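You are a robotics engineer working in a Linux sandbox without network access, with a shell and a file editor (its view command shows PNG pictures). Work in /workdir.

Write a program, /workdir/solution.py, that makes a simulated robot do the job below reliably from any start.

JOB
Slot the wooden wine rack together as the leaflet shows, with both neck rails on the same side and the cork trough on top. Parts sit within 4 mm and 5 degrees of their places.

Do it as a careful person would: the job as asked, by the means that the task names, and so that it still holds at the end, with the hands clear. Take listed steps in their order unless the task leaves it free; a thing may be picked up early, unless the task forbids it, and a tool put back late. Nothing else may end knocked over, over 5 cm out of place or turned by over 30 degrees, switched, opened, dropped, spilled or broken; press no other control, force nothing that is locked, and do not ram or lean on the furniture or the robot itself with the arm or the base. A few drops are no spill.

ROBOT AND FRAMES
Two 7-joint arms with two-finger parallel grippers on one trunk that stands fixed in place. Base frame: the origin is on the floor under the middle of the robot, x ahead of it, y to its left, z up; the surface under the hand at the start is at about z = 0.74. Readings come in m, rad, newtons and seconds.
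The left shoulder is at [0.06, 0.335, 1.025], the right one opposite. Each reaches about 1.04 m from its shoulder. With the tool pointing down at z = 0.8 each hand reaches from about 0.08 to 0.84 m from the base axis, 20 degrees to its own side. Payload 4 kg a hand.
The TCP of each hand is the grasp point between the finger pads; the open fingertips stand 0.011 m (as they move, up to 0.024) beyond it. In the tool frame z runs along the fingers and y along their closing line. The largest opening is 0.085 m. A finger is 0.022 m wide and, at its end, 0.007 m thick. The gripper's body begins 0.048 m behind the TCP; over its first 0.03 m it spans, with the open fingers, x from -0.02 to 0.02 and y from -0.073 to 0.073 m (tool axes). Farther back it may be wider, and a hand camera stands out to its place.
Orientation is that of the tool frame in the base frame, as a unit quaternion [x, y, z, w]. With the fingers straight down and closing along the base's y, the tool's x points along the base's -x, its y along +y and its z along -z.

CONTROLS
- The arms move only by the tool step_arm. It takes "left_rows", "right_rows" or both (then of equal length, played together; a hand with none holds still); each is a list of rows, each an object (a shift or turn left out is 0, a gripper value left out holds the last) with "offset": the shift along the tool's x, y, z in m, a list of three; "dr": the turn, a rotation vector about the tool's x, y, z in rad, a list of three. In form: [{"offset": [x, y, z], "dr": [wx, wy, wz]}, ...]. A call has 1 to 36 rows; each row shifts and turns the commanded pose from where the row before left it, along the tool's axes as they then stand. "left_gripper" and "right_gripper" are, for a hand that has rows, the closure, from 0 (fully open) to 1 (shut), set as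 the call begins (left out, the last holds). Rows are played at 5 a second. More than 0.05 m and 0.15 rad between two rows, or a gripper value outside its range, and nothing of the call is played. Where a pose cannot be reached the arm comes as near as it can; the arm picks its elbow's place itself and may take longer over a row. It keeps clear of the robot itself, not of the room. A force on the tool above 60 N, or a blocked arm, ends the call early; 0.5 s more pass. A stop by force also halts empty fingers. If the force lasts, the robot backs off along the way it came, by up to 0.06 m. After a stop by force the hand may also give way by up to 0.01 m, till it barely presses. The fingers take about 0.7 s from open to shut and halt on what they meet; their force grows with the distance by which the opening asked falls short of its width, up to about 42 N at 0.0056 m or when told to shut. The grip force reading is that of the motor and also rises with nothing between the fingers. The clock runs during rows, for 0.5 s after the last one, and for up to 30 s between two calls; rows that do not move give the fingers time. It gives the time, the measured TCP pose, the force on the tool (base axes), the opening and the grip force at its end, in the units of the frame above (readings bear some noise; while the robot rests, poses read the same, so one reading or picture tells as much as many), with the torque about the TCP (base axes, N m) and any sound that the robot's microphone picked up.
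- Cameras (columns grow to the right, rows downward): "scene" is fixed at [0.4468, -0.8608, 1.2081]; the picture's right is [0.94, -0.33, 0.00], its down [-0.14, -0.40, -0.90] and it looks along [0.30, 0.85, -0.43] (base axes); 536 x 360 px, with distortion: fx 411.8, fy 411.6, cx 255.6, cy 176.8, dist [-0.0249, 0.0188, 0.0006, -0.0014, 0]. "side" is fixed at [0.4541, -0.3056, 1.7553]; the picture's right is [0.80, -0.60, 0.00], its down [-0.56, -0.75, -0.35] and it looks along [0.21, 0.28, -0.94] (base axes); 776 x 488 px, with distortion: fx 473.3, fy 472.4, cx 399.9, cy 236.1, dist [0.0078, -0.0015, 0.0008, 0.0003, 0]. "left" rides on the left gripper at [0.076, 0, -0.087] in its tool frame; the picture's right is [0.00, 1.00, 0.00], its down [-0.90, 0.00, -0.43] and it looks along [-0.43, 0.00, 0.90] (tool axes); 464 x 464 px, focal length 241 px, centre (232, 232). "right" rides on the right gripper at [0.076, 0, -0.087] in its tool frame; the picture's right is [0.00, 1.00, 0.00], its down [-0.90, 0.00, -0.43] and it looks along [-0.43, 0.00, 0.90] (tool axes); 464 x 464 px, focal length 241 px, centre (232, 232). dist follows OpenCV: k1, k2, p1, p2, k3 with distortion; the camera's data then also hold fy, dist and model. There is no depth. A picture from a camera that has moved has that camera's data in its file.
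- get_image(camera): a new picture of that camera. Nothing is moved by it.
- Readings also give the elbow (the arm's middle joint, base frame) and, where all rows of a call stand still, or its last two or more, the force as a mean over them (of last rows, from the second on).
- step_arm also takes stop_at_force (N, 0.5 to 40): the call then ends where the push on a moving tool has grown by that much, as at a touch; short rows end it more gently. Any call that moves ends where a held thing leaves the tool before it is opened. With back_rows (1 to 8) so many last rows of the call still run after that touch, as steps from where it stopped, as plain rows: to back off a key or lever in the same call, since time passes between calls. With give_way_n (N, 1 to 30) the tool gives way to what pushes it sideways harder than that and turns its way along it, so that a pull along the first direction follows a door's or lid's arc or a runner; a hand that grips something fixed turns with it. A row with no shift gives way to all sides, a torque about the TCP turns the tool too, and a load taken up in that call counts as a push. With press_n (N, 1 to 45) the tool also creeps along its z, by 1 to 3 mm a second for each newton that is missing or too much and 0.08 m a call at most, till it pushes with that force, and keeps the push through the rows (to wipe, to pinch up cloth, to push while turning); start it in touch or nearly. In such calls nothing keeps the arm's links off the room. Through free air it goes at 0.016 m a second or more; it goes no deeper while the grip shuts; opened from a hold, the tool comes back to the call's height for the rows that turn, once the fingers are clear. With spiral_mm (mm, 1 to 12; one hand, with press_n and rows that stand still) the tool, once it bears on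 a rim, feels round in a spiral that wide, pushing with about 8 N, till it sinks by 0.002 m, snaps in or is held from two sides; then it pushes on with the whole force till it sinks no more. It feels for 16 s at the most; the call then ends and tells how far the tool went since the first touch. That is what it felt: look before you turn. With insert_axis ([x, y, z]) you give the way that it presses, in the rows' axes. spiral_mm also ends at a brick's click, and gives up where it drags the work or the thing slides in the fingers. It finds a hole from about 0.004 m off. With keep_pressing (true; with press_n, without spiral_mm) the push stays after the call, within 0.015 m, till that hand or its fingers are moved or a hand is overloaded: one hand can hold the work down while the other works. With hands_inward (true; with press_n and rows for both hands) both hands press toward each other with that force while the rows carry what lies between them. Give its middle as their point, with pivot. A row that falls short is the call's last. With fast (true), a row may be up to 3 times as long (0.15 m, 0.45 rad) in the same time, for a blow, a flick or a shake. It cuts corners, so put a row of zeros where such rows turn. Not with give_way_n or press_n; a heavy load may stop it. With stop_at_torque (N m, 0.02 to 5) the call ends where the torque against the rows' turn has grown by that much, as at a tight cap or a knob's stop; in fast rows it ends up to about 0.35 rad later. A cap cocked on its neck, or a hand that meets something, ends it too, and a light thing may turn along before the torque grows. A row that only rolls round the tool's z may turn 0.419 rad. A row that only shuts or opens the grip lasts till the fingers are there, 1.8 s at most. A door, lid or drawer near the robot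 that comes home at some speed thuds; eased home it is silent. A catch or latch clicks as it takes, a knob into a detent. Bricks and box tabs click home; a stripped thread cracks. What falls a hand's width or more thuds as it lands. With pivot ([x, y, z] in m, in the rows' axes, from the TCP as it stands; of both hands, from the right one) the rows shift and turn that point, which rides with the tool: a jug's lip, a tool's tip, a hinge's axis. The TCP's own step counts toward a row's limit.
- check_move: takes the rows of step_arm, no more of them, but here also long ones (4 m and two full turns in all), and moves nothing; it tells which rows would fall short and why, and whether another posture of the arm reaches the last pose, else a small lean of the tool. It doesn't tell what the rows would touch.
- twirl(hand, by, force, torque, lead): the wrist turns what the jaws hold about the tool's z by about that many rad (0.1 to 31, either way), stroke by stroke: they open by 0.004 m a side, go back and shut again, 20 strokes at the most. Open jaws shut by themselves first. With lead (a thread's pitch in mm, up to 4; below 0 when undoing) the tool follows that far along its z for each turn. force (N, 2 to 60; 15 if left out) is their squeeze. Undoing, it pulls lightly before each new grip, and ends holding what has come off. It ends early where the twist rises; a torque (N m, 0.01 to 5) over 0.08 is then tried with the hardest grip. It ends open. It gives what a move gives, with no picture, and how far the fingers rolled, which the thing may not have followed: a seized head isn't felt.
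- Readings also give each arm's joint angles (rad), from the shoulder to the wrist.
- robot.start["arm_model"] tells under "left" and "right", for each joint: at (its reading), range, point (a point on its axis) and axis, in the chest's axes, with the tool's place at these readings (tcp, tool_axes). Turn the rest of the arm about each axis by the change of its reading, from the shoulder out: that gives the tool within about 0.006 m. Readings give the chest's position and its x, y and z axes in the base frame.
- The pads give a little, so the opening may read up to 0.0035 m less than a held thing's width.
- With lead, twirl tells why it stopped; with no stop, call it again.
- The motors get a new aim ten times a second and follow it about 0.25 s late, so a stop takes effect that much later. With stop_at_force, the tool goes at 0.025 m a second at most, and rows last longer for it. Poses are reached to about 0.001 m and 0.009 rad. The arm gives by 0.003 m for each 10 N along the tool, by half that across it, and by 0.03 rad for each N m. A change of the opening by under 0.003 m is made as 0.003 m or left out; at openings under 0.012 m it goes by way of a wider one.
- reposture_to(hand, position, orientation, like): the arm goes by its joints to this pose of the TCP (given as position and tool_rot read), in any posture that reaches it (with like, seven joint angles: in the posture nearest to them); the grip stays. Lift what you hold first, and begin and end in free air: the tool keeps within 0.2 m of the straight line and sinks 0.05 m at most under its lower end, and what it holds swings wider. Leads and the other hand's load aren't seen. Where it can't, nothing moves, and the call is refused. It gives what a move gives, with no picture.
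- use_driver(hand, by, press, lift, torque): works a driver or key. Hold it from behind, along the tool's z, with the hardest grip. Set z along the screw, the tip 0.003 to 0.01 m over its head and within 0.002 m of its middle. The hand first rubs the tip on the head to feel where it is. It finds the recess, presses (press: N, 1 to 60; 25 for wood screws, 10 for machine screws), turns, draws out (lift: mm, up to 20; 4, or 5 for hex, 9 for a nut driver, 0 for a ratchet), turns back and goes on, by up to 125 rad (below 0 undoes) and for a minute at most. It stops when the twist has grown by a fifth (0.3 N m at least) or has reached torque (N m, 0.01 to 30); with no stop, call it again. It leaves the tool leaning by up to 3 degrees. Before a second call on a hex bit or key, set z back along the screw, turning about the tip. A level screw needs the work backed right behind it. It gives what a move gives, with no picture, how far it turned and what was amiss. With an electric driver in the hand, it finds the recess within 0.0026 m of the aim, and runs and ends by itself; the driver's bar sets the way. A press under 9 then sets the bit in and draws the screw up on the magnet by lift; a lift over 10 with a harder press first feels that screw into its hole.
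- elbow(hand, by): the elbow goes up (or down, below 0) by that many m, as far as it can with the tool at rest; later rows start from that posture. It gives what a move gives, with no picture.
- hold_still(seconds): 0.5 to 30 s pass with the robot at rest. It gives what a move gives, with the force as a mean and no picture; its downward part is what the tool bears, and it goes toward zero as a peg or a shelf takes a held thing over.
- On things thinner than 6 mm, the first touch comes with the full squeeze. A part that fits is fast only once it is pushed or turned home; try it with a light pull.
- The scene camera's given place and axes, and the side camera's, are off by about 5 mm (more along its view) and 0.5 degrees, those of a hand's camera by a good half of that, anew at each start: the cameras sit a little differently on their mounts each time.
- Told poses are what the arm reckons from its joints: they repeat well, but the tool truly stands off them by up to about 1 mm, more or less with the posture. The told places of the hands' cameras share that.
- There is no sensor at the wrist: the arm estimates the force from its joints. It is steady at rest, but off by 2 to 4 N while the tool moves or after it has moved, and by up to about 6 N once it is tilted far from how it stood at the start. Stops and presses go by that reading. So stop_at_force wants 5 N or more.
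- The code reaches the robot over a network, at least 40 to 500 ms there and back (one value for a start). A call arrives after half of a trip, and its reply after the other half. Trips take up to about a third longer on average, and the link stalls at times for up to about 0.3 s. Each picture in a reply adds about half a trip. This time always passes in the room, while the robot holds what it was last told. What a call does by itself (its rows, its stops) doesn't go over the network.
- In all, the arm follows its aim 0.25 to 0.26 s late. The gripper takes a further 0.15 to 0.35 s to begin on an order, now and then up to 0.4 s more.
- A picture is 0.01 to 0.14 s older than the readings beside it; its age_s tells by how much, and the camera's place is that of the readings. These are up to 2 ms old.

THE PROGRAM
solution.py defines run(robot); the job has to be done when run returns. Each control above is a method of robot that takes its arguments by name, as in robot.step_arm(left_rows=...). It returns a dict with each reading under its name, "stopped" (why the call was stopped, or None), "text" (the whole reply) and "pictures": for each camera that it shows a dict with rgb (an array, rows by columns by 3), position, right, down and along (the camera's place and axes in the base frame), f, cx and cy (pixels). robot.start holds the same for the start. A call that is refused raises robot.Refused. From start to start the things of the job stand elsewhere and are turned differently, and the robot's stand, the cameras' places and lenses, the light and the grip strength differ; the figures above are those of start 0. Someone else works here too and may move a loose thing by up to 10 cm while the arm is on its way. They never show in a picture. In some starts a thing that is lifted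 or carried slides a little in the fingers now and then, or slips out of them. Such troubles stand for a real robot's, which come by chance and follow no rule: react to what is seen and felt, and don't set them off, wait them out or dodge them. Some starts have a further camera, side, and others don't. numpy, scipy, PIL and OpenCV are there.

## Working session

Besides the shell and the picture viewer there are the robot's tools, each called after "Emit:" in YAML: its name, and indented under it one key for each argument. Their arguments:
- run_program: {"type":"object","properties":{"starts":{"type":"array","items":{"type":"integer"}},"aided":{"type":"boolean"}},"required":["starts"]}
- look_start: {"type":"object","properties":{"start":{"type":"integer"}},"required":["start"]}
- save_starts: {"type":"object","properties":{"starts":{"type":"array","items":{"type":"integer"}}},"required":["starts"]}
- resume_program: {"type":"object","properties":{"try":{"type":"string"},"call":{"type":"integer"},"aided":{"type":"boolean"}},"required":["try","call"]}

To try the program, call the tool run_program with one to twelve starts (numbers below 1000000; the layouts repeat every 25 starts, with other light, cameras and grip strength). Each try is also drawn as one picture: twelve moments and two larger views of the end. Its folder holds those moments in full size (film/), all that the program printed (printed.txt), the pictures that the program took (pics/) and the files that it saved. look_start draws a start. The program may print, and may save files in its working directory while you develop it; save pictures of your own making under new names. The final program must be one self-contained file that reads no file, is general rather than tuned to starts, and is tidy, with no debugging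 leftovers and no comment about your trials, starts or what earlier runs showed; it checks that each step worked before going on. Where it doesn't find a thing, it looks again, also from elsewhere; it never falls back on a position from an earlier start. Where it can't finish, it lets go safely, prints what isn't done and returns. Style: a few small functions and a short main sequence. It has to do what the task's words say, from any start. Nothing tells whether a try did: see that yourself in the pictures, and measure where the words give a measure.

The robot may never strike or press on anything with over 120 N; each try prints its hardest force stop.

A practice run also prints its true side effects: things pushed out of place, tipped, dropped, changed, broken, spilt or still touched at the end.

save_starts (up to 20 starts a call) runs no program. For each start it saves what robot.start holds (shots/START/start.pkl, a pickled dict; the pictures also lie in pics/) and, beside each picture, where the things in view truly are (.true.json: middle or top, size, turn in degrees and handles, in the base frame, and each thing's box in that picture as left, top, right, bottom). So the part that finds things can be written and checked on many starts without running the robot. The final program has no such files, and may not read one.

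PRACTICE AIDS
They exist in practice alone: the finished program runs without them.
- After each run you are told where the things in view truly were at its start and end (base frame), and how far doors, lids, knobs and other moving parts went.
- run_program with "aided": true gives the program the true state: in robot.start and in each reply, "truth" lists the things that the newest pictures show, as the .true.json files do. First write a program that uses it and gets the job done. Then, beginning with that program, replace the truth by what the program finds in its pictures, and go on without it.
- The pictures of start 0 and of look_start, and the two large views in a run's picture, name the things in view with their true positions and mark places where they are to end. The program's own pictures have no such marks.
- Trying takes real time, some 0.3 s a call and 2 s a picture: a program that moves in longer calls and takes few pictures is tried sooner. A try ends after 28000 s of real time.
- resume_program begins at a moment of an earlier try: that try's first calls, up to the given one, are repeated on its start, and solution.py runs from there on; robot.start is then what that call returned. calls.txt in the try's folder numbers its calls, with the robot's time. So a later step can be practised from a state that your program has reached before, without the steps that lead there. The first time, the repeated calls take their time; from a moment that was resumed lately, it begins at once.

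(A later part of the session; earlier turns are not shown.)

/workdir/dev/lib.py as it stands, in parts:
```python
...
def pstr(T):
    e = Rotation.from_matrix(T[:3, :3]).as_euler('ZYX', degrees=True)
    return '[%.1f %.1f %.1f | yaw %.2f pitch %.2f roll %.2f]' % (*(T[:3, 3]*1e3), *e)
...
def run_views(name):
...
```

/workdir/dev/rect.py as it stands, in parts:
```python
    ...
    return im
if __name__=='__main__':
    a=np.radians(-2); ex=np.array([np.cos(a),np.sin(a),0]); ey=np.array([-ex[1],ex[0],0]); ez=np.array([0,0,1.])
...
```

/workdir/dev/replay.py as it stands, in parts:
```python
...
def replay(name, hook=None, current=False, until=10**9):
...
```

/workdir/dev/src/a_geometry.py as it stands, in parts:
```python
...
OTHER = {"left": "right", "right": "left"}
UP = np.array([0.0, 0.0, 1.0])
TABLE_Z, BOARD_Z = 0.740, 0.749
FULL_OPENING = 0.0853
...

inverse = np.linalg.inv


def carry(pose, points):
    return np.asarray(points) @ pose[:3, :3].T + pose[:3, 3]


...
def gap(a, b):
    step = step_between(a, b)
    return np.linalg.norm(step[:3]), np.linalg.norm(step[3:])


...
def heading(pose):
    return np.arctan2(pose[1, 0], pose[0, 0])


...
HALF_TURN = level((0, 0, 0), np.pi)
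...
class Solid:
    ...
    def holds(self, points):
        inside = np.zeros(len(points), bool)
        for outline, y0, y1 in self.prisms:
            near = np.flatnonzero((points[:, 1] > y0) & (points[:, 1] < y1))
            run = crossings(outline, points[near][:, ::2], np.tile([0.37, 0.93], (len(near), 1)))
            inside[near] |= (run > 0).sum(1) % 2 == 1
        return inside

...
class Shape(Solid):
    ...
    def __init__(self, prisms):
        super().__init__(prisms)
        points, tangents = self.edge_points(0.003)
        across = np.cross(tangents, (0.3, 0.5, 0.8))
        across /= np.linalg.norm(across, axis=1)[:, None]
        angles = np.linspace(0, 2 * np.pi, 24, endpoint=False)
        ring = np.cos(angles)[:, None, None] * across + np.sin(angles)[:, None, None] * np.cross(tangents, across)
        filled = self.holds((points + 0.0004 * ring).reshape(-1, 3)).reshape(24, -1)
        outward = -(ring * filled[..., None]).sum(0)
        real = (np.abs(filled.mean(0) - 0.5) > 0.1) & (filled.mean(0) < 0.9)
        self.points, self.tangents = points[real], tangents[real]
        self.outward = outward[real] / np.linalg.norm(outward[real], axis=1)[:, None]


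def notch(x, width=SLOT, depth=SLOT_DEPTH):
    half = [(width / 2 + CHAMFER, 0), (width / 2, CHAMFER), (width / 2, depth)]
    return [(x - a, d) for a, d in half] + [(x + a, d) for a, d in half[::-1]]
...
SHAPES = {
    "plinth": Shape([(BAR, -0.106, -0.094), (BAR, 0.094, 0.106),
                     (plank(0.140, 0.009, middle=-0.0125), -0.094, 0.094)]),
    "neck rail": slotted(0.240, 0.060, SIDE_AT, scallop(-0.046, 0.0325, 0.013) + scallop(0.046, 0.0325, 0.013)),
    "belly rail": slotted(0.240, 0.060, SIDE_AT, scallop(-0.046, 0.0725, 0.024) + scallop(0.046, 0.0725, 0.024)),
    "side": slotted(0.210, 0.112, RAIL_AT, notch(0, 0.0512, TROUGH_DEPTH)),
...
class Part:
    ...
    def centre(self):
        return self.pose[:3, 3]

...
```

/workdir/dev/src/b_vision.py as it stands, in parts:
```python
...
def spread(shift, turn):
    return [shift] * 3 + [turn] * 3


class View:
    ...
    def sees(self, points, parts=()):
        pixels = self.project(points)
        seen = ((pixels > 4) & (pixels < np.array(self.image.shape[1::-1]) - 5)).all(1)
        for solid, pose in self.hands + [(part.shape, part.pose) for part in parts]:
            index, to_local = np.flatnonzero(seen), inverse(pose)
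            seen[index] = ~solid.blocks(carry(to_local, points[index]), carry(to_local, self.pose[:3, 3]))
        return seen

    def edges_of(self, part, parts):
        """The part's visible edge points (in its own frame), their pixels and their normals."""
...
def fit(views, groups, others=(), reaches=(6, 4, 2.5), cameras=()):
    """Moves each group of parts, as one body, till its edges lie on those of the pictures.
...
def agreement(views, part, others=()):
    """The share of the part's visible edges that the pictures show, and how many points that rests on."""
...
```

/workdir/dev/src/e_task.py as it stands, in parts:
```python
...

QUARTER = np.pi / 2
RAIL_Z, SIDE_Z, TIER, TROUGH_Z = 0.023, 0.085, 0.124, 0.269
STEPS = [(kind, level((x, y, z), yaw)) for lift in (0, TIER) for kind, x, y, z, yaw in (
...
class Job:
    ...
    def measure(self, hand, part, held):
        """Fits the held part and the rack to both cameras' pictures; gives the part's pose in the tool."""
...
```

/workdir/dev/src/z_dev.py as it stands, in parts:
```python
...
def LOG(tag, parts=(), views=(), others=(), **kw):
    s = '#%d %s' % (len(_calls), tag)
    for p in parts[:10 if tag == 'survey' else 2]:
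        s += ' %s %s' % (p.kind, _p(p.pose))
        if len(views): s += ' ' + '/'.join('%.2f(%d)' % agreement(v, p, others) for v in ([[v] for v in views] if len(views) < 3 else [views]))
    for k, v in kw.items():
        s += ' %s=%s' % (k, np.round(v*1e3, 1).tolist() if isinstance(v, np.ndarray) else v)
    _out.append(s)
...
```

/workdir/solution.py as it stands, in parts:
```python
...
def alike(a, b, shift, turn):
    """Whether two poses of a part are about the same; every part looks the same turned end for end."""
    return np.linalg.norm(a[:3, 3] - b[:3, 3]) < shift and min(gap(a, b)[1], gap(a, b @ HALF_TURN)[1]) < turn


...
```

View /tmp/a.png

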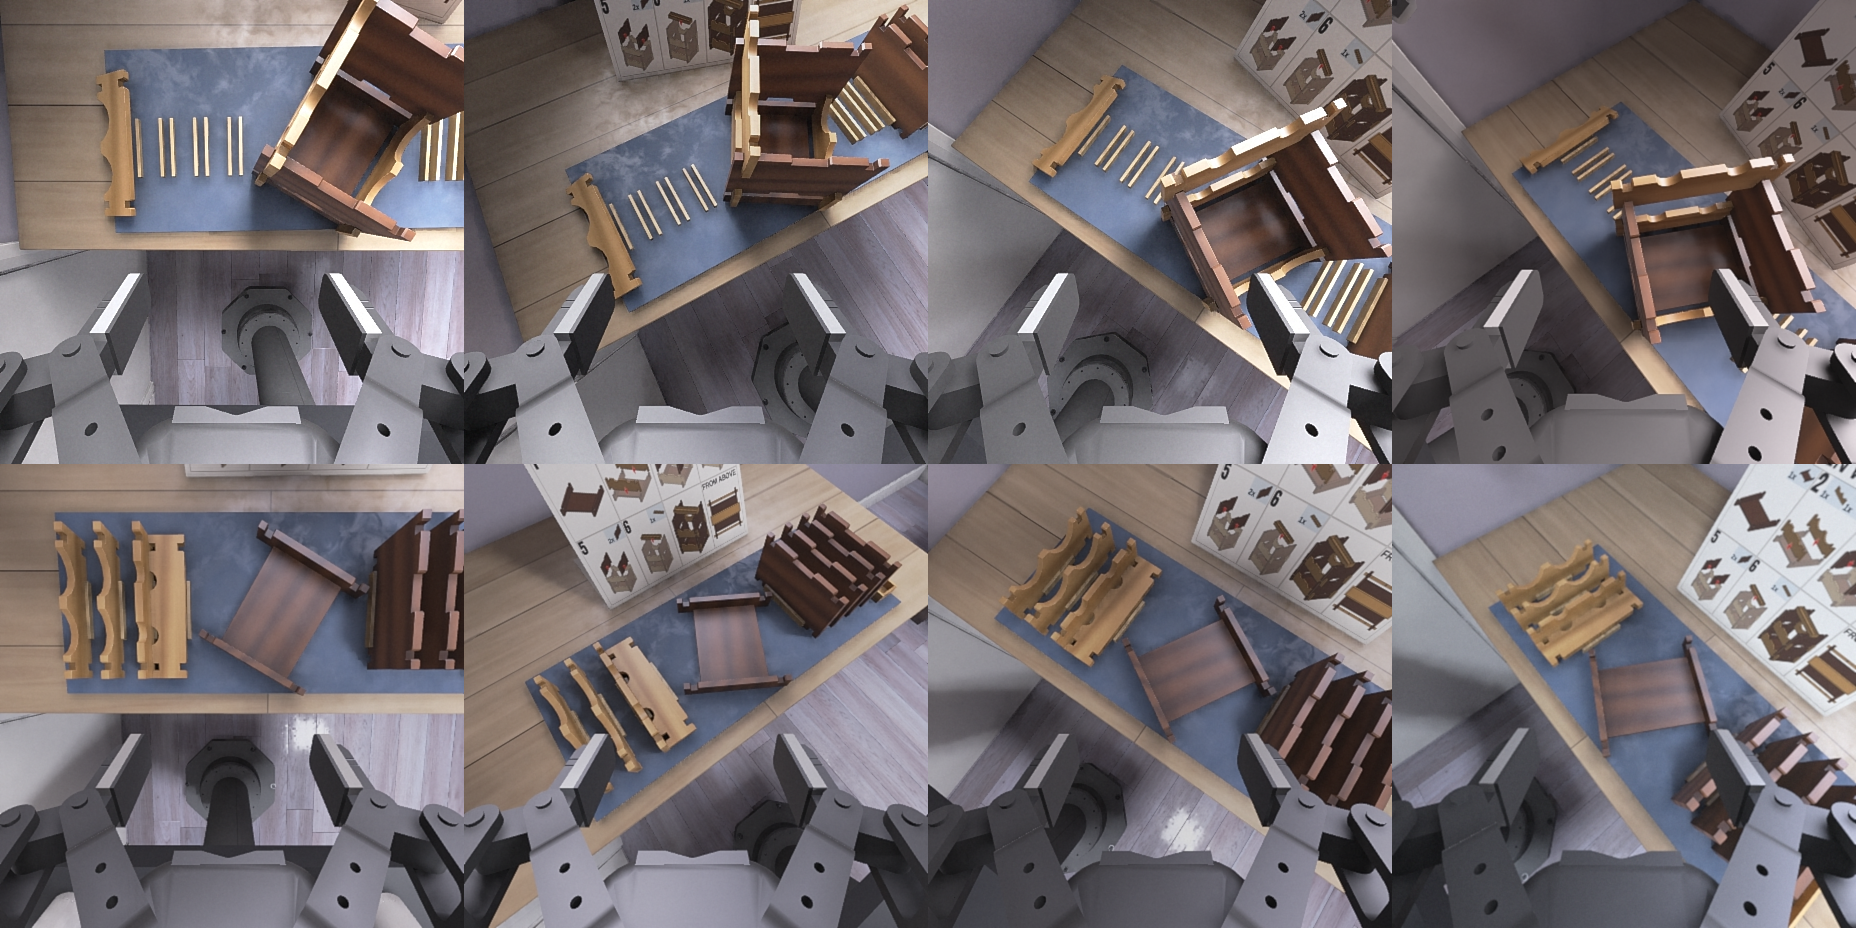

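```bash
cd /workdir
cat > dev/src/c_search.py <<'E'


# ------------------------------------------------------------------ searching for parts

RANDOM = np.random.default_rng(0)
RESTING = [0.01, 0.01, 0.0003, 0.001, 0.001, 0.05]
ANY_WAY = spread(0.01, 0.1)


def edge_field(view, known):
    """Each pixel's edge direction, as the cosine and sine of twice its angle, where nothing known explains it."""
    smooth = cv2.GaussianBlur(np.log(view.image) / 16, (0, 0), 0.7)
    field = ((cv2.Sobel(smooth, -1, 0, 1) - 1j * cv2.Sobel(smooth, -1, 1, 0)) ** 2).sum(2)
    field /= np.abs(field) + 0.04 ** 2
    grid = np.mgrid[2:field.shape[0]:4, 2:field.shape[1]:4].T.swapaxes(0, 1)[..., ::-1]
    rays = np.c_[(grid.reshape(-1, 2) - view.centre) / view.focal, np.ones(grid.size // 2)]
    free = view.sees(carry(view.pose, 0.2 * rays)).reshape(grid.shape[:2])
    free = cv2.resize(cv2.erode(free.astype(np.float32), None), field.shape[::-1])
    for part in known:
        _, pixels, normals = view.edges_of(part, known)
        strokes = pixels[:, None] + np.array([[-1.5], [1.5]]) * normals[:, None, ::-1] * (-1, 1)
        cv2.polylines(free, np.round(strokes).astype(np.int32), False, 0, 3)
    return np.dstack([field.real * free, field.imag * free]).astype(np.float32)


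def edge_scores(view, field, shape, poses):
    """How well the shape's edges follow the picture's, in each of the poses."""
    pick = shape.landmarks
    points, tangents, outward = (a[pick].T.astype(np.float32) for a in (shape.points, shape.tangents, shape.outward))
    local = (inverse(view.pose) @ poses).astype(np.float32)
    turns, places = np.ascontiguousarray(local[:, :3, :3].swapaxes(0, 1)), local[:, :3, 3].T[..., None]
    x, y, z = turns @ points + places
    dx, dy, dz = turns @ tangents
    eye = -(turns * places).sum(0)
    facing = eye @ outward - (points * outward).sum(0) > -0.5 * z
    z = np.maximum(z, 0.01)
    x, y = x / z, y / z
    dx, dy = dx - x * dz, dy - y * dz
    focal, (column, row) = np.float32(view.focal), view.centre.astype(np.float32)
    found = cv2.remap(field, focal * x + column, focal * y + row, cv2.INTER_NEAREST)
    along = found[..., 0] * (dx * dx - dy * dy) + found[..., 1] * 2 * dx * dy
    return (facing * along / (dx * dx + dy * dy + 0.02)).sum(1)


def jiggled(poses, sizes):
    steps = RANDOM.normal(size=(len(poses), 6)) * sizes
    return poses @ frames(steps[:, :3], Rotation.from_rotvec(steps[:, 3:]))


def likely_poses(views, known, shape, poses, freedom):
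    """Lets the best of the guessed poses climb towards the pictures' edges, ever more sharply."""
    plain = [edge_field(view, known) for view in views]
    sizes = np.r_[np.ones(3), 1 / np.hypot(np.roll(shape.high, 1), np.roll(shape.high, 2))] * freedom

    def scores(poses):
        return np.concatenate([sum(edge_scores(view, field, shape, poses[i:i + 1000]) for view, field in zip(views, fields))
                               for i in range(0, len(poses), 1000)])

    for blur, keep, rounds in (3.0, 3000, 12), (2.0, 1000, 25), (1.2, 300, 40):
        fields = [cv2.GaussianBlur(field, (0, 0), blur) - cv2.GaussianBlur(field, (0, 0), 4 * blur) for field in plain]
        best = scores(poses)
        order = np.argsort(-best)[:keep]
        poses, best = poses[order], best[order]
        for _ in range(rounds):
            tried = jiggled(poses, 0.001 * blur * sizes)
            new = scores(tried)
            poses[new > best], best = tried[new > best], np.maximum(best, new)
    return poses[np.argsort(-best)]


def alike(a, b, shift, turn):
    """Whether two poses of a part are about the same; every part looks the same turned end for end."""
    return np.linalg.norm(a[:3, 3] - b[:3, 3]) < shift and min(gap(a, b)[1], gap(a, b @ HALF_TURN)[1]) < turn


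def overlap(part, other):
    return other.shape.holds(carry(inverse(other.pose) @ part.pose, part.shape.points - 0.003 * part.shape.outward)).sum() > 5


def upright_guesses(shape, low, high, count):
    """Random poses in which the shape stands on the board, between two corners."""
    places = np.c_[RANDOM.uniform(low, high, (count, 2)), np.full(count, BOARD_Z - shape.low[2])]
    return frames(places, Rotation.from_euler("z", RANDOM.uniform(0, np.pi, (count, 1))))


def fallen_guesses(part, reach, count):
    """Random poses in which a part may have come to rest, most of them near its last place."""
    def mixed(*choices):
        draws = np.array([mean + size * RANDOM.normal(size=count) for mean, size in choices])
        return draws[RANDOM.integers(len(choices), size=count), np.arange(count)]

    yaw = heading(part.pose) + mixed((0, 0.05), (0, 0.2), (0, 2))
    pitch = mixed((0, 0), (0, 0.02), (0, 0.25))
    roll = mixed((0, 0), (0, 0.6), (0, 2), (QUARTER, 0.2), (-QUARTER, 0.2))
    turns = Rotation.from_euler("ZYX", np.c_[yaw, pitch, roll])
    lowest = np.abs(turns.as_matrix()[:, 2]) @ part.shape.high
    height = BOARD_Z + lowest + mixed((0, 0), (0, 0), (0.003, 0.009), (0.003, 0.009), (0.06, 0.06))
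    places = part.centre[:2] + mixed((0.4 * reach, 0), (reach, 0))[:, None] * RANDOM.normal(size=(count, 2))
    return frames(np.c_[places, height], turns)


def evidence(views, part, others):
    share, points = agreement(views, part, others)
    return (share - 0.4) * np.sqrt(points)


def find(views, known, kind, guesses, how):
    """The pose of a part of this kind that best explains the edges left over by the known things."""
    candidates, seen = [], []
    for pose in likely_poses(views, known, SHAPES[kind], guesses, np.array(how) > 0.005):
        part = Part(kind, pose)
        if len(candidates) < 6 and not any(alike(pose, other, 0.006, 0.12) for other in seen):
            seen.append(pose)
            if not any(overlap(part, other) for other in known):
                fit(views, [([part], how)], known, reaches=(5, 4, 3, 2.5))
                candidates.append(part)
    return max(candidates, key=lambda part: evidence(views, part, known), default=None)
E
python3 - <<'E'
p='/workdir/dev/src/a_geometry.py'; s=open(p).read()
s=s.replace("inverse = np.linalg.inv\n",'''def frames(positions, rotations):
    poses = np.tile(np.eye(4), (len(positions), 1, 1))
    poses[:, :3, :3], poses[:, :3, 3] = rotations.as_matrix(), positions
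    return poses


def inverse(pose):
    return np.linalg.inv(pose)
''')
s=s.replace("""        self.outward = outward[real] / np.linalg.norm(outward[real], axis=1)[:, None]
""","""        self.outward = outward[real] / np.linalg.norm(outward[real], axis=1)[:, None]
        lengthwise = np.abs(self.tangents[:, 0]) > 0.95
        self.landmarks = np.concatenate([np.random.default_rng(0).choice(np.flatnonzero(group), 40, replace=False)
                                         for group in (lengthwise, ~lengthwise)])
""")
s=s.replace("UP = np.array([0.0, 0.0, 1.0])\n","UP, QUARTER = np.array([0.0, 0.0, 1.0]), np.pi / 2\n")
open(p,'w').write(s)
p='/workdir/dev/src/e_task.py'; s=open(p).read()
s=s.replace("QUARTER = np.pi / 2\n",""); open(p,'w').write(s)
E
cat > dev/t5.py <<'E'
# finder test on the look-around views after a drop
exec(open('/workdir/dev/replay.py').read())
CASES={'010_start1':('belly rail',(.722,.376,.762)),'010_start9':('neck rail',(.675,.101,.767)),'010_start5':('belly rail',(.693,.28,.779)),'010_start15':('side',(.669,-.206,.805))}
def case(name):
    f=f'/tmp/case_{name}.pkl'
    if not os.path.exists(f):
        G=replay(name); job=G['job']
        pickle.dump(([(p.kind,p.pose,p in job.rack) for p in job.parts+job.fixtures],{h:m.pose for h,m in job.arms.mounts.items()}),open(f,'wb'))
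    P,M=pickle.load(open(f,'rb')); V,m=run_views(name)
    for h in m: m[h].pose=M[h]
    return [V[k] for k in sorted(V)[-6:]],[Part(k,p) for k,p,_ in P]
if __name__=='__main__':
  ims=[]
  for name,(kind,true) in CASES.items():
    views,parts=case(name); lost=min([p for p in parts if p.kind==kind],key=lambda p:np.linalg.norm(p.centre-true)); known=[p for p in parts if p is not lost]
    for rep in range(2):
        t=time.time(); p=find(views,known,kind,fallen_guesses(lost,0.07,200000),ANY_WAY)
        print(name,pstr(p.pose),'err',np.round((p.centre-true)*1e3,1),'%.2f(%d)'%agreement(views,p,known),'%.0fs'%(time.time()-t),flush=True)
E
python3 dev/t5.py 2>&1 | grep -v "Not done\|real"
```

```text
010_start1 [723.5 376.2 759.4 | yaw 0.61 pitch -0.61 roll -110.03] err [ 1.5  0.2 -2.6] 0.81(2325) 5s
010_start1 [723.5 376.2 759.4 | yaw 0.61 pitch -0.61 roll -110.02] err [ 1.5  0.2 -2.6] 0.81(2327) 5s
010_start9 [674.9 101.6 767.3 | yaw 0.04 pitch -0.11 roll -90.84] err [-0.1  0.6  0.3] 0.87(2149) 4s
010_start9 [674.9 101.6 767.3 | yaw 0.06 pitch -0.10 roll -90.75] err [-0.1  0.6  0.3] 0.87(2070) 5s
010_start5 [693.2 280.2 780.1 | yaw -0.83 pitch 0.10 roll 0.80] err [0.2 0.2 1.1] 0.91(2160) 5s
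010_start5 [693.2 280.2 780.1 | yaw -0.83 pitch 0.10 roll 0.80] err [0.2 0.2 1.1] 0.91(2160) 4s
010_start15 [669.0 -206.2 805.3 | yaw -3.00 pitch -0.02 roll -0.17] err [ 0.  -0.2  0.3] 0.89(1922) 4s
010_start15 [669.0 -206.2 805.3 | yaw -3.00 pitch -0.03 roll -0.17] err [ 0.  -0.2  0.3] 0.89(1905) 4s
```

```bash
cd /workdir; ls; ls dev dev/src runs; wc -l dev/src/*.py
```

```text
dev
pics
runs
shots
solution.py
start0
dev:
build.py
collect.py
exp.py
lib.py
rect.py
replay.py
src
t1.py
t2.py
t3.py
t4.py
t5.py

dev/src:
a_geometry.py
b_vision.py
c_search.py
d_arms.py
e_task.py
z_dev.py

runs:
003_start0
004_start0
005_start11
005_start13
005_start14
005_start17
005_start23
005_start31
005_start33
005_start44
005_start49
005_start7
006_start0
007_start0
008_start0
009_start0
009_start13
009_start7
010_start1
010_start10
010_start12
010_start15
010_start16
010_start2
010_start3
010_start4
010_start5
010_start6
010_start8
010_start9
  240 dev/src/a_geometry.py
  142 dev/src/b_vision.py
  117 dev/src/c_search.py
   97 dev/src/d_arms.py
  229 dev/src/e_task.py
   49 dev/src/z_dev.py
  874 total
```

```bash
cd /workdir; cat dev/src/a_geometry.py dev/src/b_vision.py
```

```text
"""Slots the wooden wine rack together.

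The parts are found by fitting their edges to the hand cameras' pictures. The plinth is set
askew between the other parts, so that its rails point to the left arm and its sides to the
right one. Each part is then picked up, measured together with the rack from both hands,
lowered into its notches and checked.
"""
import itertools

import cv2
import numpy as np
from scipy.spatial import cKDTree
from scipy.spatial.transform import Rotation

HANDS = ("left", "right")
OTHER = {"left": "right", "right": "left"}
UP, QUARTER = np.array([0.0, 0.0, 1.0]), np.pi / 2
TABLE_Z, BOARD_Z = 0.740, 0.749
FULL_OPENING = 0.0853
THICK, SLOT, SLOT_DEPTH, CHAMFER = 0.012, 0.0132, 0.012, 0.002
RAIL_AT, SIDE_AT, TROUGH_DEPTH = 0.085, 0.100, 0.008


# ------------------------------------------------------------------ frames

def frame(position=(0, 0, 0), turn=(0, 0, 0)):
    pose = np.eye(4)
    pose[:3, :3] = Rotation.from_rotvec(turn).as_matrix()
    pose[:3, 3] = position
    return pose


def frames(positions, rotations):
    poses = np.tile(np.eye(4), (len(positions), 1, 1))
    poses[:, :3, :3], poses[:, :3, 3] = rotations.as_matrix(), positions
    return poses


def inverse(pose):
    return np.linalg.inv(pose)


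def carry(pose, points):
    return np.asarray(points) @ pose[:3, :3].T + pose[:3, 3]


def step_between(a, b):
    """Shift and turn from pose a to pose b, in a's axes."""
    step = inverse(a) @ b
    return np.r_[step[:3, 3], Rotation.from_matrix(step[:3, :3]).as_rotvec()]


def gap(a, b):
    step = step_between(a, b)
    return np.linalg.norm(step[:3]), np.linalg.norm(step[3:])


def between(a, b, share):
    step = step_between(a, b) * share
    return a @ frame(step[:3], step[3:])


def shifted(pose, shift):
    return frame(shift) @ pose


def raised(pose, height):
    return shifted(pose, height * UP)


def heading(pose):
    return np.arctan2(pose[1, 0], pose[0, 0])


def level(position, yaw):
    return frame(position, yaw * UP)


def tool_pose(position, yaw, tilt):
    """Fingers down, then tilted forward along yaw (degrees), with the camera on the upper side."""
    return level(position, np.radians(yaw)) @ frame(turn=(0, -np.radians(tilt), 0)) @ frame(turn=(np.pi, 0, 0))


HALF_TURN = level((0, 0, 0), np.pi)


# ------------------------------------------------------------------ shapes

class Solid:
    """A union of prisms: outlines in the x-z plane, each drawn out from y0 to y1."""

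    def __init__(self, prisms):
        self.prisms = [(np.array(outline, float), y0, y1) for outline, y0, y1 in prisms]
        corners = np.array([(x, y, z) for outline, *ys in self.prisms for x, z in outline for y in ys])
        self.low, self.high = corners.min(0), corners.max(0)
        self.boxes = [(np.insert(outline.min(0), 1, y0), np.insert(outline.max(0), 1, y1))
                      for outline, y0, y1 in self.prisms]

    def blocks(self, points, eye):
        """Which of the lines from the points to the eye pass through the solid."""
        rays = eye - points
        rays[np.abs(rays) < 1e-9] = 1e-9
        hidden = np.zeros(len(points), bool)
        for (outline, _, _), (low, high) in zip(self.prisms, self.boxes):
            ends = np.sort([(low - points) / rays, (high - points) / rays], axis=0)
            enter, leave = np.maximum(ends[0].max(1) - 1e-6, 0), np.minimum(ends[1].min(1) + 1e-6, 1)
            near = np.flatnonzero((enter < leave) & ~hidden)
            if len(near):
                run = crossings(outline, points[near][:, ::2], rays[near][:, ::2])
                ahead = run > enter[near, None]
                hidden[near] = (ahead.sum(1) % 2 == 1) | (ahead & (run < leave[near, None])).any(1)
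        return hidden

    def holds(self, points):
        inside = np.zeros(len(points), bool)
        for outline, y0, y1 in self.prisms:
            near = np.flatnonzero((points[:, 1] > y0) & (points[:, 1] < y1))
            run = crossings(outline, points[near][:, ::2], np.tile([0.37, 0.93], (len(near), 1)))
            inside[near] |= (run > 0).sum(1) % 2 == 1
        return inside

    def distance(self, points):
        """From each point to the nearest prism's box; below 0 inside it."""
        beyond = np.array([np.maximum(low - points, points - high) for low, high in self.boxes])
        return (np.linalg.norm(np.maximum(beyond, 0), axis=-1) + np.minimum(beyond.max(-1), 0)).min(0)

    def edge_points(self, spacing):
        """Points along the prisms' edges, with the edges' directions."""
        points, tangents = [], []
        for outline, y0, y1 in self.prisms:
            for before, a, b in zip(np.roll(outline, 1, 0), outline, np.roll(outline, -1, 0)):
                lines = [((a[0], y, a[1]), (b[0], y, b[1])) for y in (y0, y1)]
                if (a - before) @ (b - a) < 0.85 * np.linalg.norm(a - before) * np.linalg.norm(b - a):
                    lines.append(((a[0], y0, a[1]), (a[0], y1, a[1])))
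                for start, end in np.array(lines):
                    length = np.linalg.norm(end - start)
                    count = max(1, round(length / spacing))
                    points.append(start + np.outer((np.arange(count) + 0.5) / count, end - start))
                    tangents.append(np.tile((end - start) / length, (count, 1)))
        return np.vstack(points), np.vstack(tangents)


def crossings(outline, starts, rays):
    """How far along each ray it crosses each side of the outline (-1 where it doesn't)."""
    offset = outline[None] - starts[:, None]
    beside = offset[..., 0] * rays[:, None, 1] - offset[..., 1] * rays[:, None, 0]
    ahead = (offset * rays[:, None]).sum(2) / (rays ** 2).sum(1)[:, None]
    beside_next, ahead_next = np.roll(beside, -1, 1), np.roll(ahead, -1, 1)
    crossed = (beside > 0) != (beside_next > 0)
    share = beside / np.where(crossed, beside - beside_next, 1)
    return np.where(crossed, ahead + share * (ahead_next - ahead), -1)


class Shape(Solid):
    """A kind of part, with the edges that a camera can see on it."""

    def __init__(self, prisms):
        super().__init__(prisms)
        points, tangents = self.edge_points(0.003)
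        across = np.cross(tangents, (0.3, 0.5, 0.8))
        across /= np.linalg.norm(across, axis=1)[:, None]
        angles = np.linspace(0, 2 * np.pi, 24, endpoint=False)
        ring = np.cos(angles)[:, None, None] * across + np.sin(angles)[:, None, None] * np.cross(tangents, across)
        filled = self.holds((points + 0.0004 * ring).reshape(-1, 3)).reshape(24, -1)
        outward = -(ring * filled[..., None]).sum(0)
        real = (np.abs(filled.mean(0) - 0.5) > 0.1) & (filled.mean(0) < 0.9)
        self.points, self.tangents = points[real], tangents[real]
        self.outward = outward[real] / np.linalg.norm(outward[real], axis=1)[:, None]
        lengthwise = np.abs(self.tangents[:, 0]) > 0.95
        self.landmarks = np.concatenate([np.random.default_rng(0).choice(np.flatnonzero(group), 40, replace=False)
                                         for group in (lengthwise, ~lengthwise)])


def notch(x, width=SLOT, depth=SLOT_DEPTH):
    half = [(width / 2 + CHAMFER, 0), (width / 2, CHAMFER), (width / 2, depth)]
    return [(x - a, d) for a, d in half] + [(x + a, d) for a, d in half[::-1]]


def scallop(x, width, depth):
    radius = (width ** 2 / 4 + depth ** 2) / (2 * depth)
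    angles = np.linspace(-1, 1, 11) * np.arcsin(width / 2 / radius)
    return [(x + radius * np.sin(a), radius * np.cos(a) - radius + depth) for a in angles]


def plank(length, height, top=(), bottom=(), middle=0.0):
    """An outline with cuts, given as (x, depth) from left to right, in its top and bottom."""
    ends = [(-length / 2, 0)], [(length / 2, 0)]
    return ([(x, middle + height / 2 - d) for x, d in [*ends[0], *top, *ends[1]]]
            + [(x, middle - height / 2 + d) for x, d in [*ends[0], *bottom, *ends[1]][::-1]])


def slotted(length, height, slots_at, cuts):
    left, right = notch(-slots_at), notch(slots_at)
    return Shape([(plank(length, height, left + cuts + right, left + right), -THICK / 2, THICK / 2)])


BAR = plank(0.210, 0.034, notch(-RAIL_AT) + notch(RAIL_AT))
TRAY = plank(0.236, 0.024, [(-0.113, 0), (-0.113, 0.017), (0.113, 0.017), (0.113, 0)])
SHAPES = {
    "plinth": Shape([(BAR, -0.106, -0.094), (BAR, 0.094, 0.106),
                     (plank(0.140, 0.009, middle=-0.0125), -0.094, 0.094)]),
    "neck rail": slotted(0.240, 0.060, SIDE_AT, scallop(-0.046, 0.0325, 0.013) + scallop(0.046, 0.0325, 0.013)),
    "belly rail": slotted(0.240, 0.060, SIDE_AT, scallop(-0.046, 0.0725, 0.024) + scallop(0.046, 0.0725, 0.024)),
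    "side": slotted(0.210, 0.112, RAIL_AT, notch(0, 0.0512, TROUGH_DEPTH)),
    "trough": Shape([(plank(0.236, 0.024), -0.025, -0.020), (plank(0.236, 0.024), 0.020, 0.025),
                     (TRAY, -0.020, 0.020)]),
    "board": Shape([(plank(0.320, BOARD_Z - TABLE_Z), -0.400, 0.400)]),
    "rail holder": Shape([(plank(0.100, 0.012), -0.0127, -0.007), (plank(0.100, 0.012), 0.007, 0.0127)]),
    "side holder": Shape([(plank(0.130, 0.016), -0.0127, -0.007), (plank(0.130, 0.016), 0.007, 0.0127)]),
}
HAND_AXES = level((0, 0, 0), np.pi / 2)


def hand_solid(opening):
    """The gripper and the wrist, in HAND_AXES of the tool frame (x along the closing line)."""
    pad, crank = opening / 2, -0.063 - 0.28 * opening
    knuckle = -0.0775 + np.sqrt(0.0575 ** 2 - (pad - 0.0057) ** 2)
    finger = [(pad, knuckle), (pad, knuckle + 0.0445), (pad + 0.007, knuckle + 0.0445), (pad + 0.013, knuckle + 0.007)]
    inner_link = [(pad + 0.001, knuckle + 0.005), (pad + 0.013, knuckle + 0.005), (0.020, -0.078), (0.007, -0.078)]
    outer_link = [(pad + 0.007, knuckle + 0.009), (pad + 0.029, knuckle - 0.003), (0.063 + 0.1 * opening, crank + 0.002),
                  (0.063 + 0.1 * opening, crank - 0.008), (0.030, -0.092), (0.015, -0.078)]
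    prisms = [([(side * x, z) for x, z in outline], -width, width) for side in (-1, 1)
              for outline, width in ((finger, 0.011), (inner_link, 0.0195), (outer_link, 0.0135))]
    return Solid(prisms + [(plank(0.045, 0.030, middle=-0.063), -0.020, 0.020),
                           (plank(0.075, 0.080, middle=-0.115), -0.0375, 0.0375),
                           (plank(0.030, 0.033, middle=-0.100), 0.030, 0.054),
                           (plank(0.090, 0.220, middle=-0.245), -0.045, 0.045)])


class Part:
    def __init__(self, kind, pose):
        self.kind, self.shape, self.pose = kind, SHAPES[kind], pose

    @property
    def centre(self):
        return self.pose[:3, 3]

    @property
    def points(self):
        return carry(self.pose, self.shape.points)


# ------------------------------------------------------------------ fitting edges in pictures

class Unknown:
    """A pose that a fit may change, with how far it is likely to be off (m and rad, in its axes)."""

    def __init__(self, pose, spread):
        self.pose, self.prior, self.spread = pose, pose, np.array(spread, float)


def spread(shift, turn):
    return [shift] * 3 + [turn] * 3


class View:
    """A hand camera's picture, with the camera's pose and the hands that may be in the way."""

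    def __init__(self, picture, mount, hands):
        self.told = frame(picture["position"])
        self.told[:3, :3] = Rotation.from_matrix(
            np.column_stack([picture[axis] for axis in ("right", "down", "along")])).as_matrix()
        self.image = (picture["rgb"].astype(np.float32) + 40) ** 2
        self.focal, self.centre = picture["f"], np.array([picture["cx"], picture["cy"]]) - 0.5
        self.mount, self.hands = mount, hands
        self.wobble = Unknown(np.eye(4), spread(0.0006, 0.0015))

    @property
    def pose(self):
        return self.told @ self.mount.pose @ self.wobble.pose

    def project(self, points):
        local = carry(inverse(self.pose), points)
        return self.centre + self.focal * local[..., :2] / np.maximum(local[..., 2:], 0.01)

    def sees(self, points, parts=()):
        pixels = self.project(points)
        seen = ((pixels > 4) & (pixels < np.array(self.image.shape[1::-1]) - 5)).all(1)
        for solid, pose in self.hands + [(part.shape, part.pose) for part in parts]:
            index, to_local = np.flatnonzero(seen), inverse(pose)
            seen[index] = ~solid.blocks(carry(to_local, points[index]), carry(to_local, self.pose[:3, 3]))
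        return seen

    def edges_of(self, part, parts):
        """The part's visible edge points (in its own frame), their pixels and their normals."""
        shape = part.shape
        seen = self.sees(carry(part.pose, shape.points + 0.0003 * shape.outward), parts)
        points, tangents = shape.points[seen], shape.tangents[seen]
        pixels = self.project(carry(part.pose, points))
        along = self.project(carry(part.pose, points + 0.003 * tangents)) - pixels
        length = np.linalg.norm(along, axis=1) + 1e-9
        normals = along[:, ::-1] * (-1, 1) / length[:, None]
        keep = length > 0.7
        return points[keep], pixels[keep], normals[keep]

    def steps_near(self, pixels, normals, reach):
        """The three strongest colour steps along each normal: their offsets and strengths."""
        offsets = np.arange(-reach - 1.5, reach + 1.6, 0.5)
        line = pixels[:, None] + offsets[None, :, None] * normals[:, None]
        colours = sum(cv2.remap(self.image, (line + side * normals[:, None, ::-1] * (-1, 1)).astype(np.float32),
                                None, cv2.INTER_LINEAR, borderMode=cv2.BORDER_REPLICATE) for side in (-1.2, 0, 1.2))
        slope = np.linalg.norm(colours[:, 3:] + colours[:, 2:-1] - colours[:, 1:-2] - colours[:, :-3], axis=2)
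        before, here, after = slope[:, :-2], slope[:, 1:-1], slope[:, 2:]
        brightness = (colours[:, 2:-3] + colours[:, 3:-2]).mean(2)
        peaks = np.where((here > before) & (here >= after), here, 0) / (2 * brightness)
        places = offsets[2:-3] + 0.25 + 0.25 * (before - after) / np.minimum(before - 2 * here + after, -1e-6)
        best = np.argsort(-peaks, axis=1)[:, :3]
        return np.take_along_axis(places, best, 1), np.take_along_axis(peaks, best, 1)


def crowded(pixels, normals):
    """Edge points that have a second edge running so close by that the two blur into one."""
    a, b = cKDTree(pixels).query_pairs(4.0, output_type="ndarray").T
    apart = np.abs(((pixels[a] - pixels[b]) * normals[a]).sum(1))
    close = (apart > 0.6) & (apart < 2.2) & (np.abs((normals[a] * normals[b]).sum(1)) > 0.93)
    return np.isin(np.arange(len(pixels)), np.r_[a[close], b[close]])


def match_edges(view, part, parts, reach):
    points, pixels, normals = view.edges_of(part, parts)
    if len(points) < 5:
        return None
    offsets, strengths = view.steps_near(pixels, normals, reach)
    trust = np.clip((strengths - 0.02) / 0.10, 0, 1) * (strengths / (strengths[:, :1] + 1e-6)) ** 0.5
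    trust *= np.where(crowded(pixels, normals), 0.15, 1)[:, None]
    return points, normals, (pixels * normals).sum(1)[:, None] + offsets, trust


def edge_equations(view, part, body, match, scale):
    """Weighted residuals and their slopes by the body's pose and by the camera's."""
    points, normals, found, trust = match
    to_camera = inverse(view.pose)
    local = carry(to_camera @ part.pose, points)
    ray = local[:, :2] / local[:, 2:]
    misses = found - ((view.centre + view.focal * ray) * normals).sum(1)[:, None]
    weights = trust / (1 + (misses / scale) ** 2) ** 2
    chosen = np.arange(len(points)), weights.argmax(1)
    slope = view.focal / local[:, 2:] * np.c_[normals, -(ray * normals).sum(1)]
    in_body = slope @ (to_camera @ body.pose)[:3, :3]
    by_body = np.c_[in_body, np.cross(carry(inverse(body.pose) @ part.pose, points), in_body)]
    return misses[chosen], weights[chosen], by_body, -np.c_[slope, np.cross(local, slope)]


def fit(views, groups, others=(), reaches=(6, 4, 2.5), cameras=()):
    """Moves each group of parts, as one body, till its edges lie on those of the pictures.

    groups holds pairs of a list of parts and the spread of its pose. others only hide things.
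    cameras are those of the views' wobbles and mounts that are to be fitted along."""
    bodies = [Unknown(parts[0].pose, group_spread) for parts, group_spread in groups]
    members = [(part, body, inverse(body.pose) @ part.pose) for (parts, _), body in zip(groups, bodies) for part in parts]
    everything = list({*others, *(part for part, _, _ in members)})
    unknowns = bodies + list(cameras)
    columns = {unknown: 6 * i + np.arange(6) for i, unknown in enumerate(unknowns)}
    for reach in reaches:
        matches = [(view, part, body, match_edges(view, part, everything, reach)) for view in views for part, body, _ in members]
        for scale in reach * np.array([0.7, 0.5, 0.4, 0.3]):
            stiffness = np.concatenate([unknown.spread for unknown in unknowns]) ** -2.0
            normal = np.diag(stiffness)
            pull = -stiffness * np.concatenate([step_between(u.prior, u.pose) for u in unknowns])
            for view, part, body, match in matches:
                if match:
                    misses, weights, by_body, by_camera = edge_equations(view, part, body, match, scale)
                    moved = [u for u in (body, view.wobble, view.mount) if u in columns]
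                    slopes = np.hstack([by_body, by_camera, by_camera][:len(moved)])
                    index = np.concatenate([columns[u] for u in moved])
                    normal[np.ix_(index, index)] += slopes.T @ (weights[:, None] * slopes)
                    pull[index] += slopes.T @ (weights * misses)
            for unknown, step in zip(unknowns, np.linalg.solve(normal, pull).reshape(-1, 6)):
                unknown.pose = unknown.pose @ frame(step[:3], step[3:])
            for part, body, place in members:
                part.pose = body.pose @ place


def agreement(views, part, others=()):
    """The share of the part's visible edges that the pictures show, and how many points that rests on."""
    hits = []
    for view in views:
        _, pixels, normals = view.edges_of(part, list({part, *others}))
        if len(pixels):
            offsets, strengths = view.steps_near(pixels, normals, 2.5)
            hits += list(((np.abs(offsets) < 1.0) & (strengths > np.maximum(0.05, 0.4 * strengths[:, :1]))).any(1))
    return (np.mean(hits) if hits else 0.0), len(hits)
```

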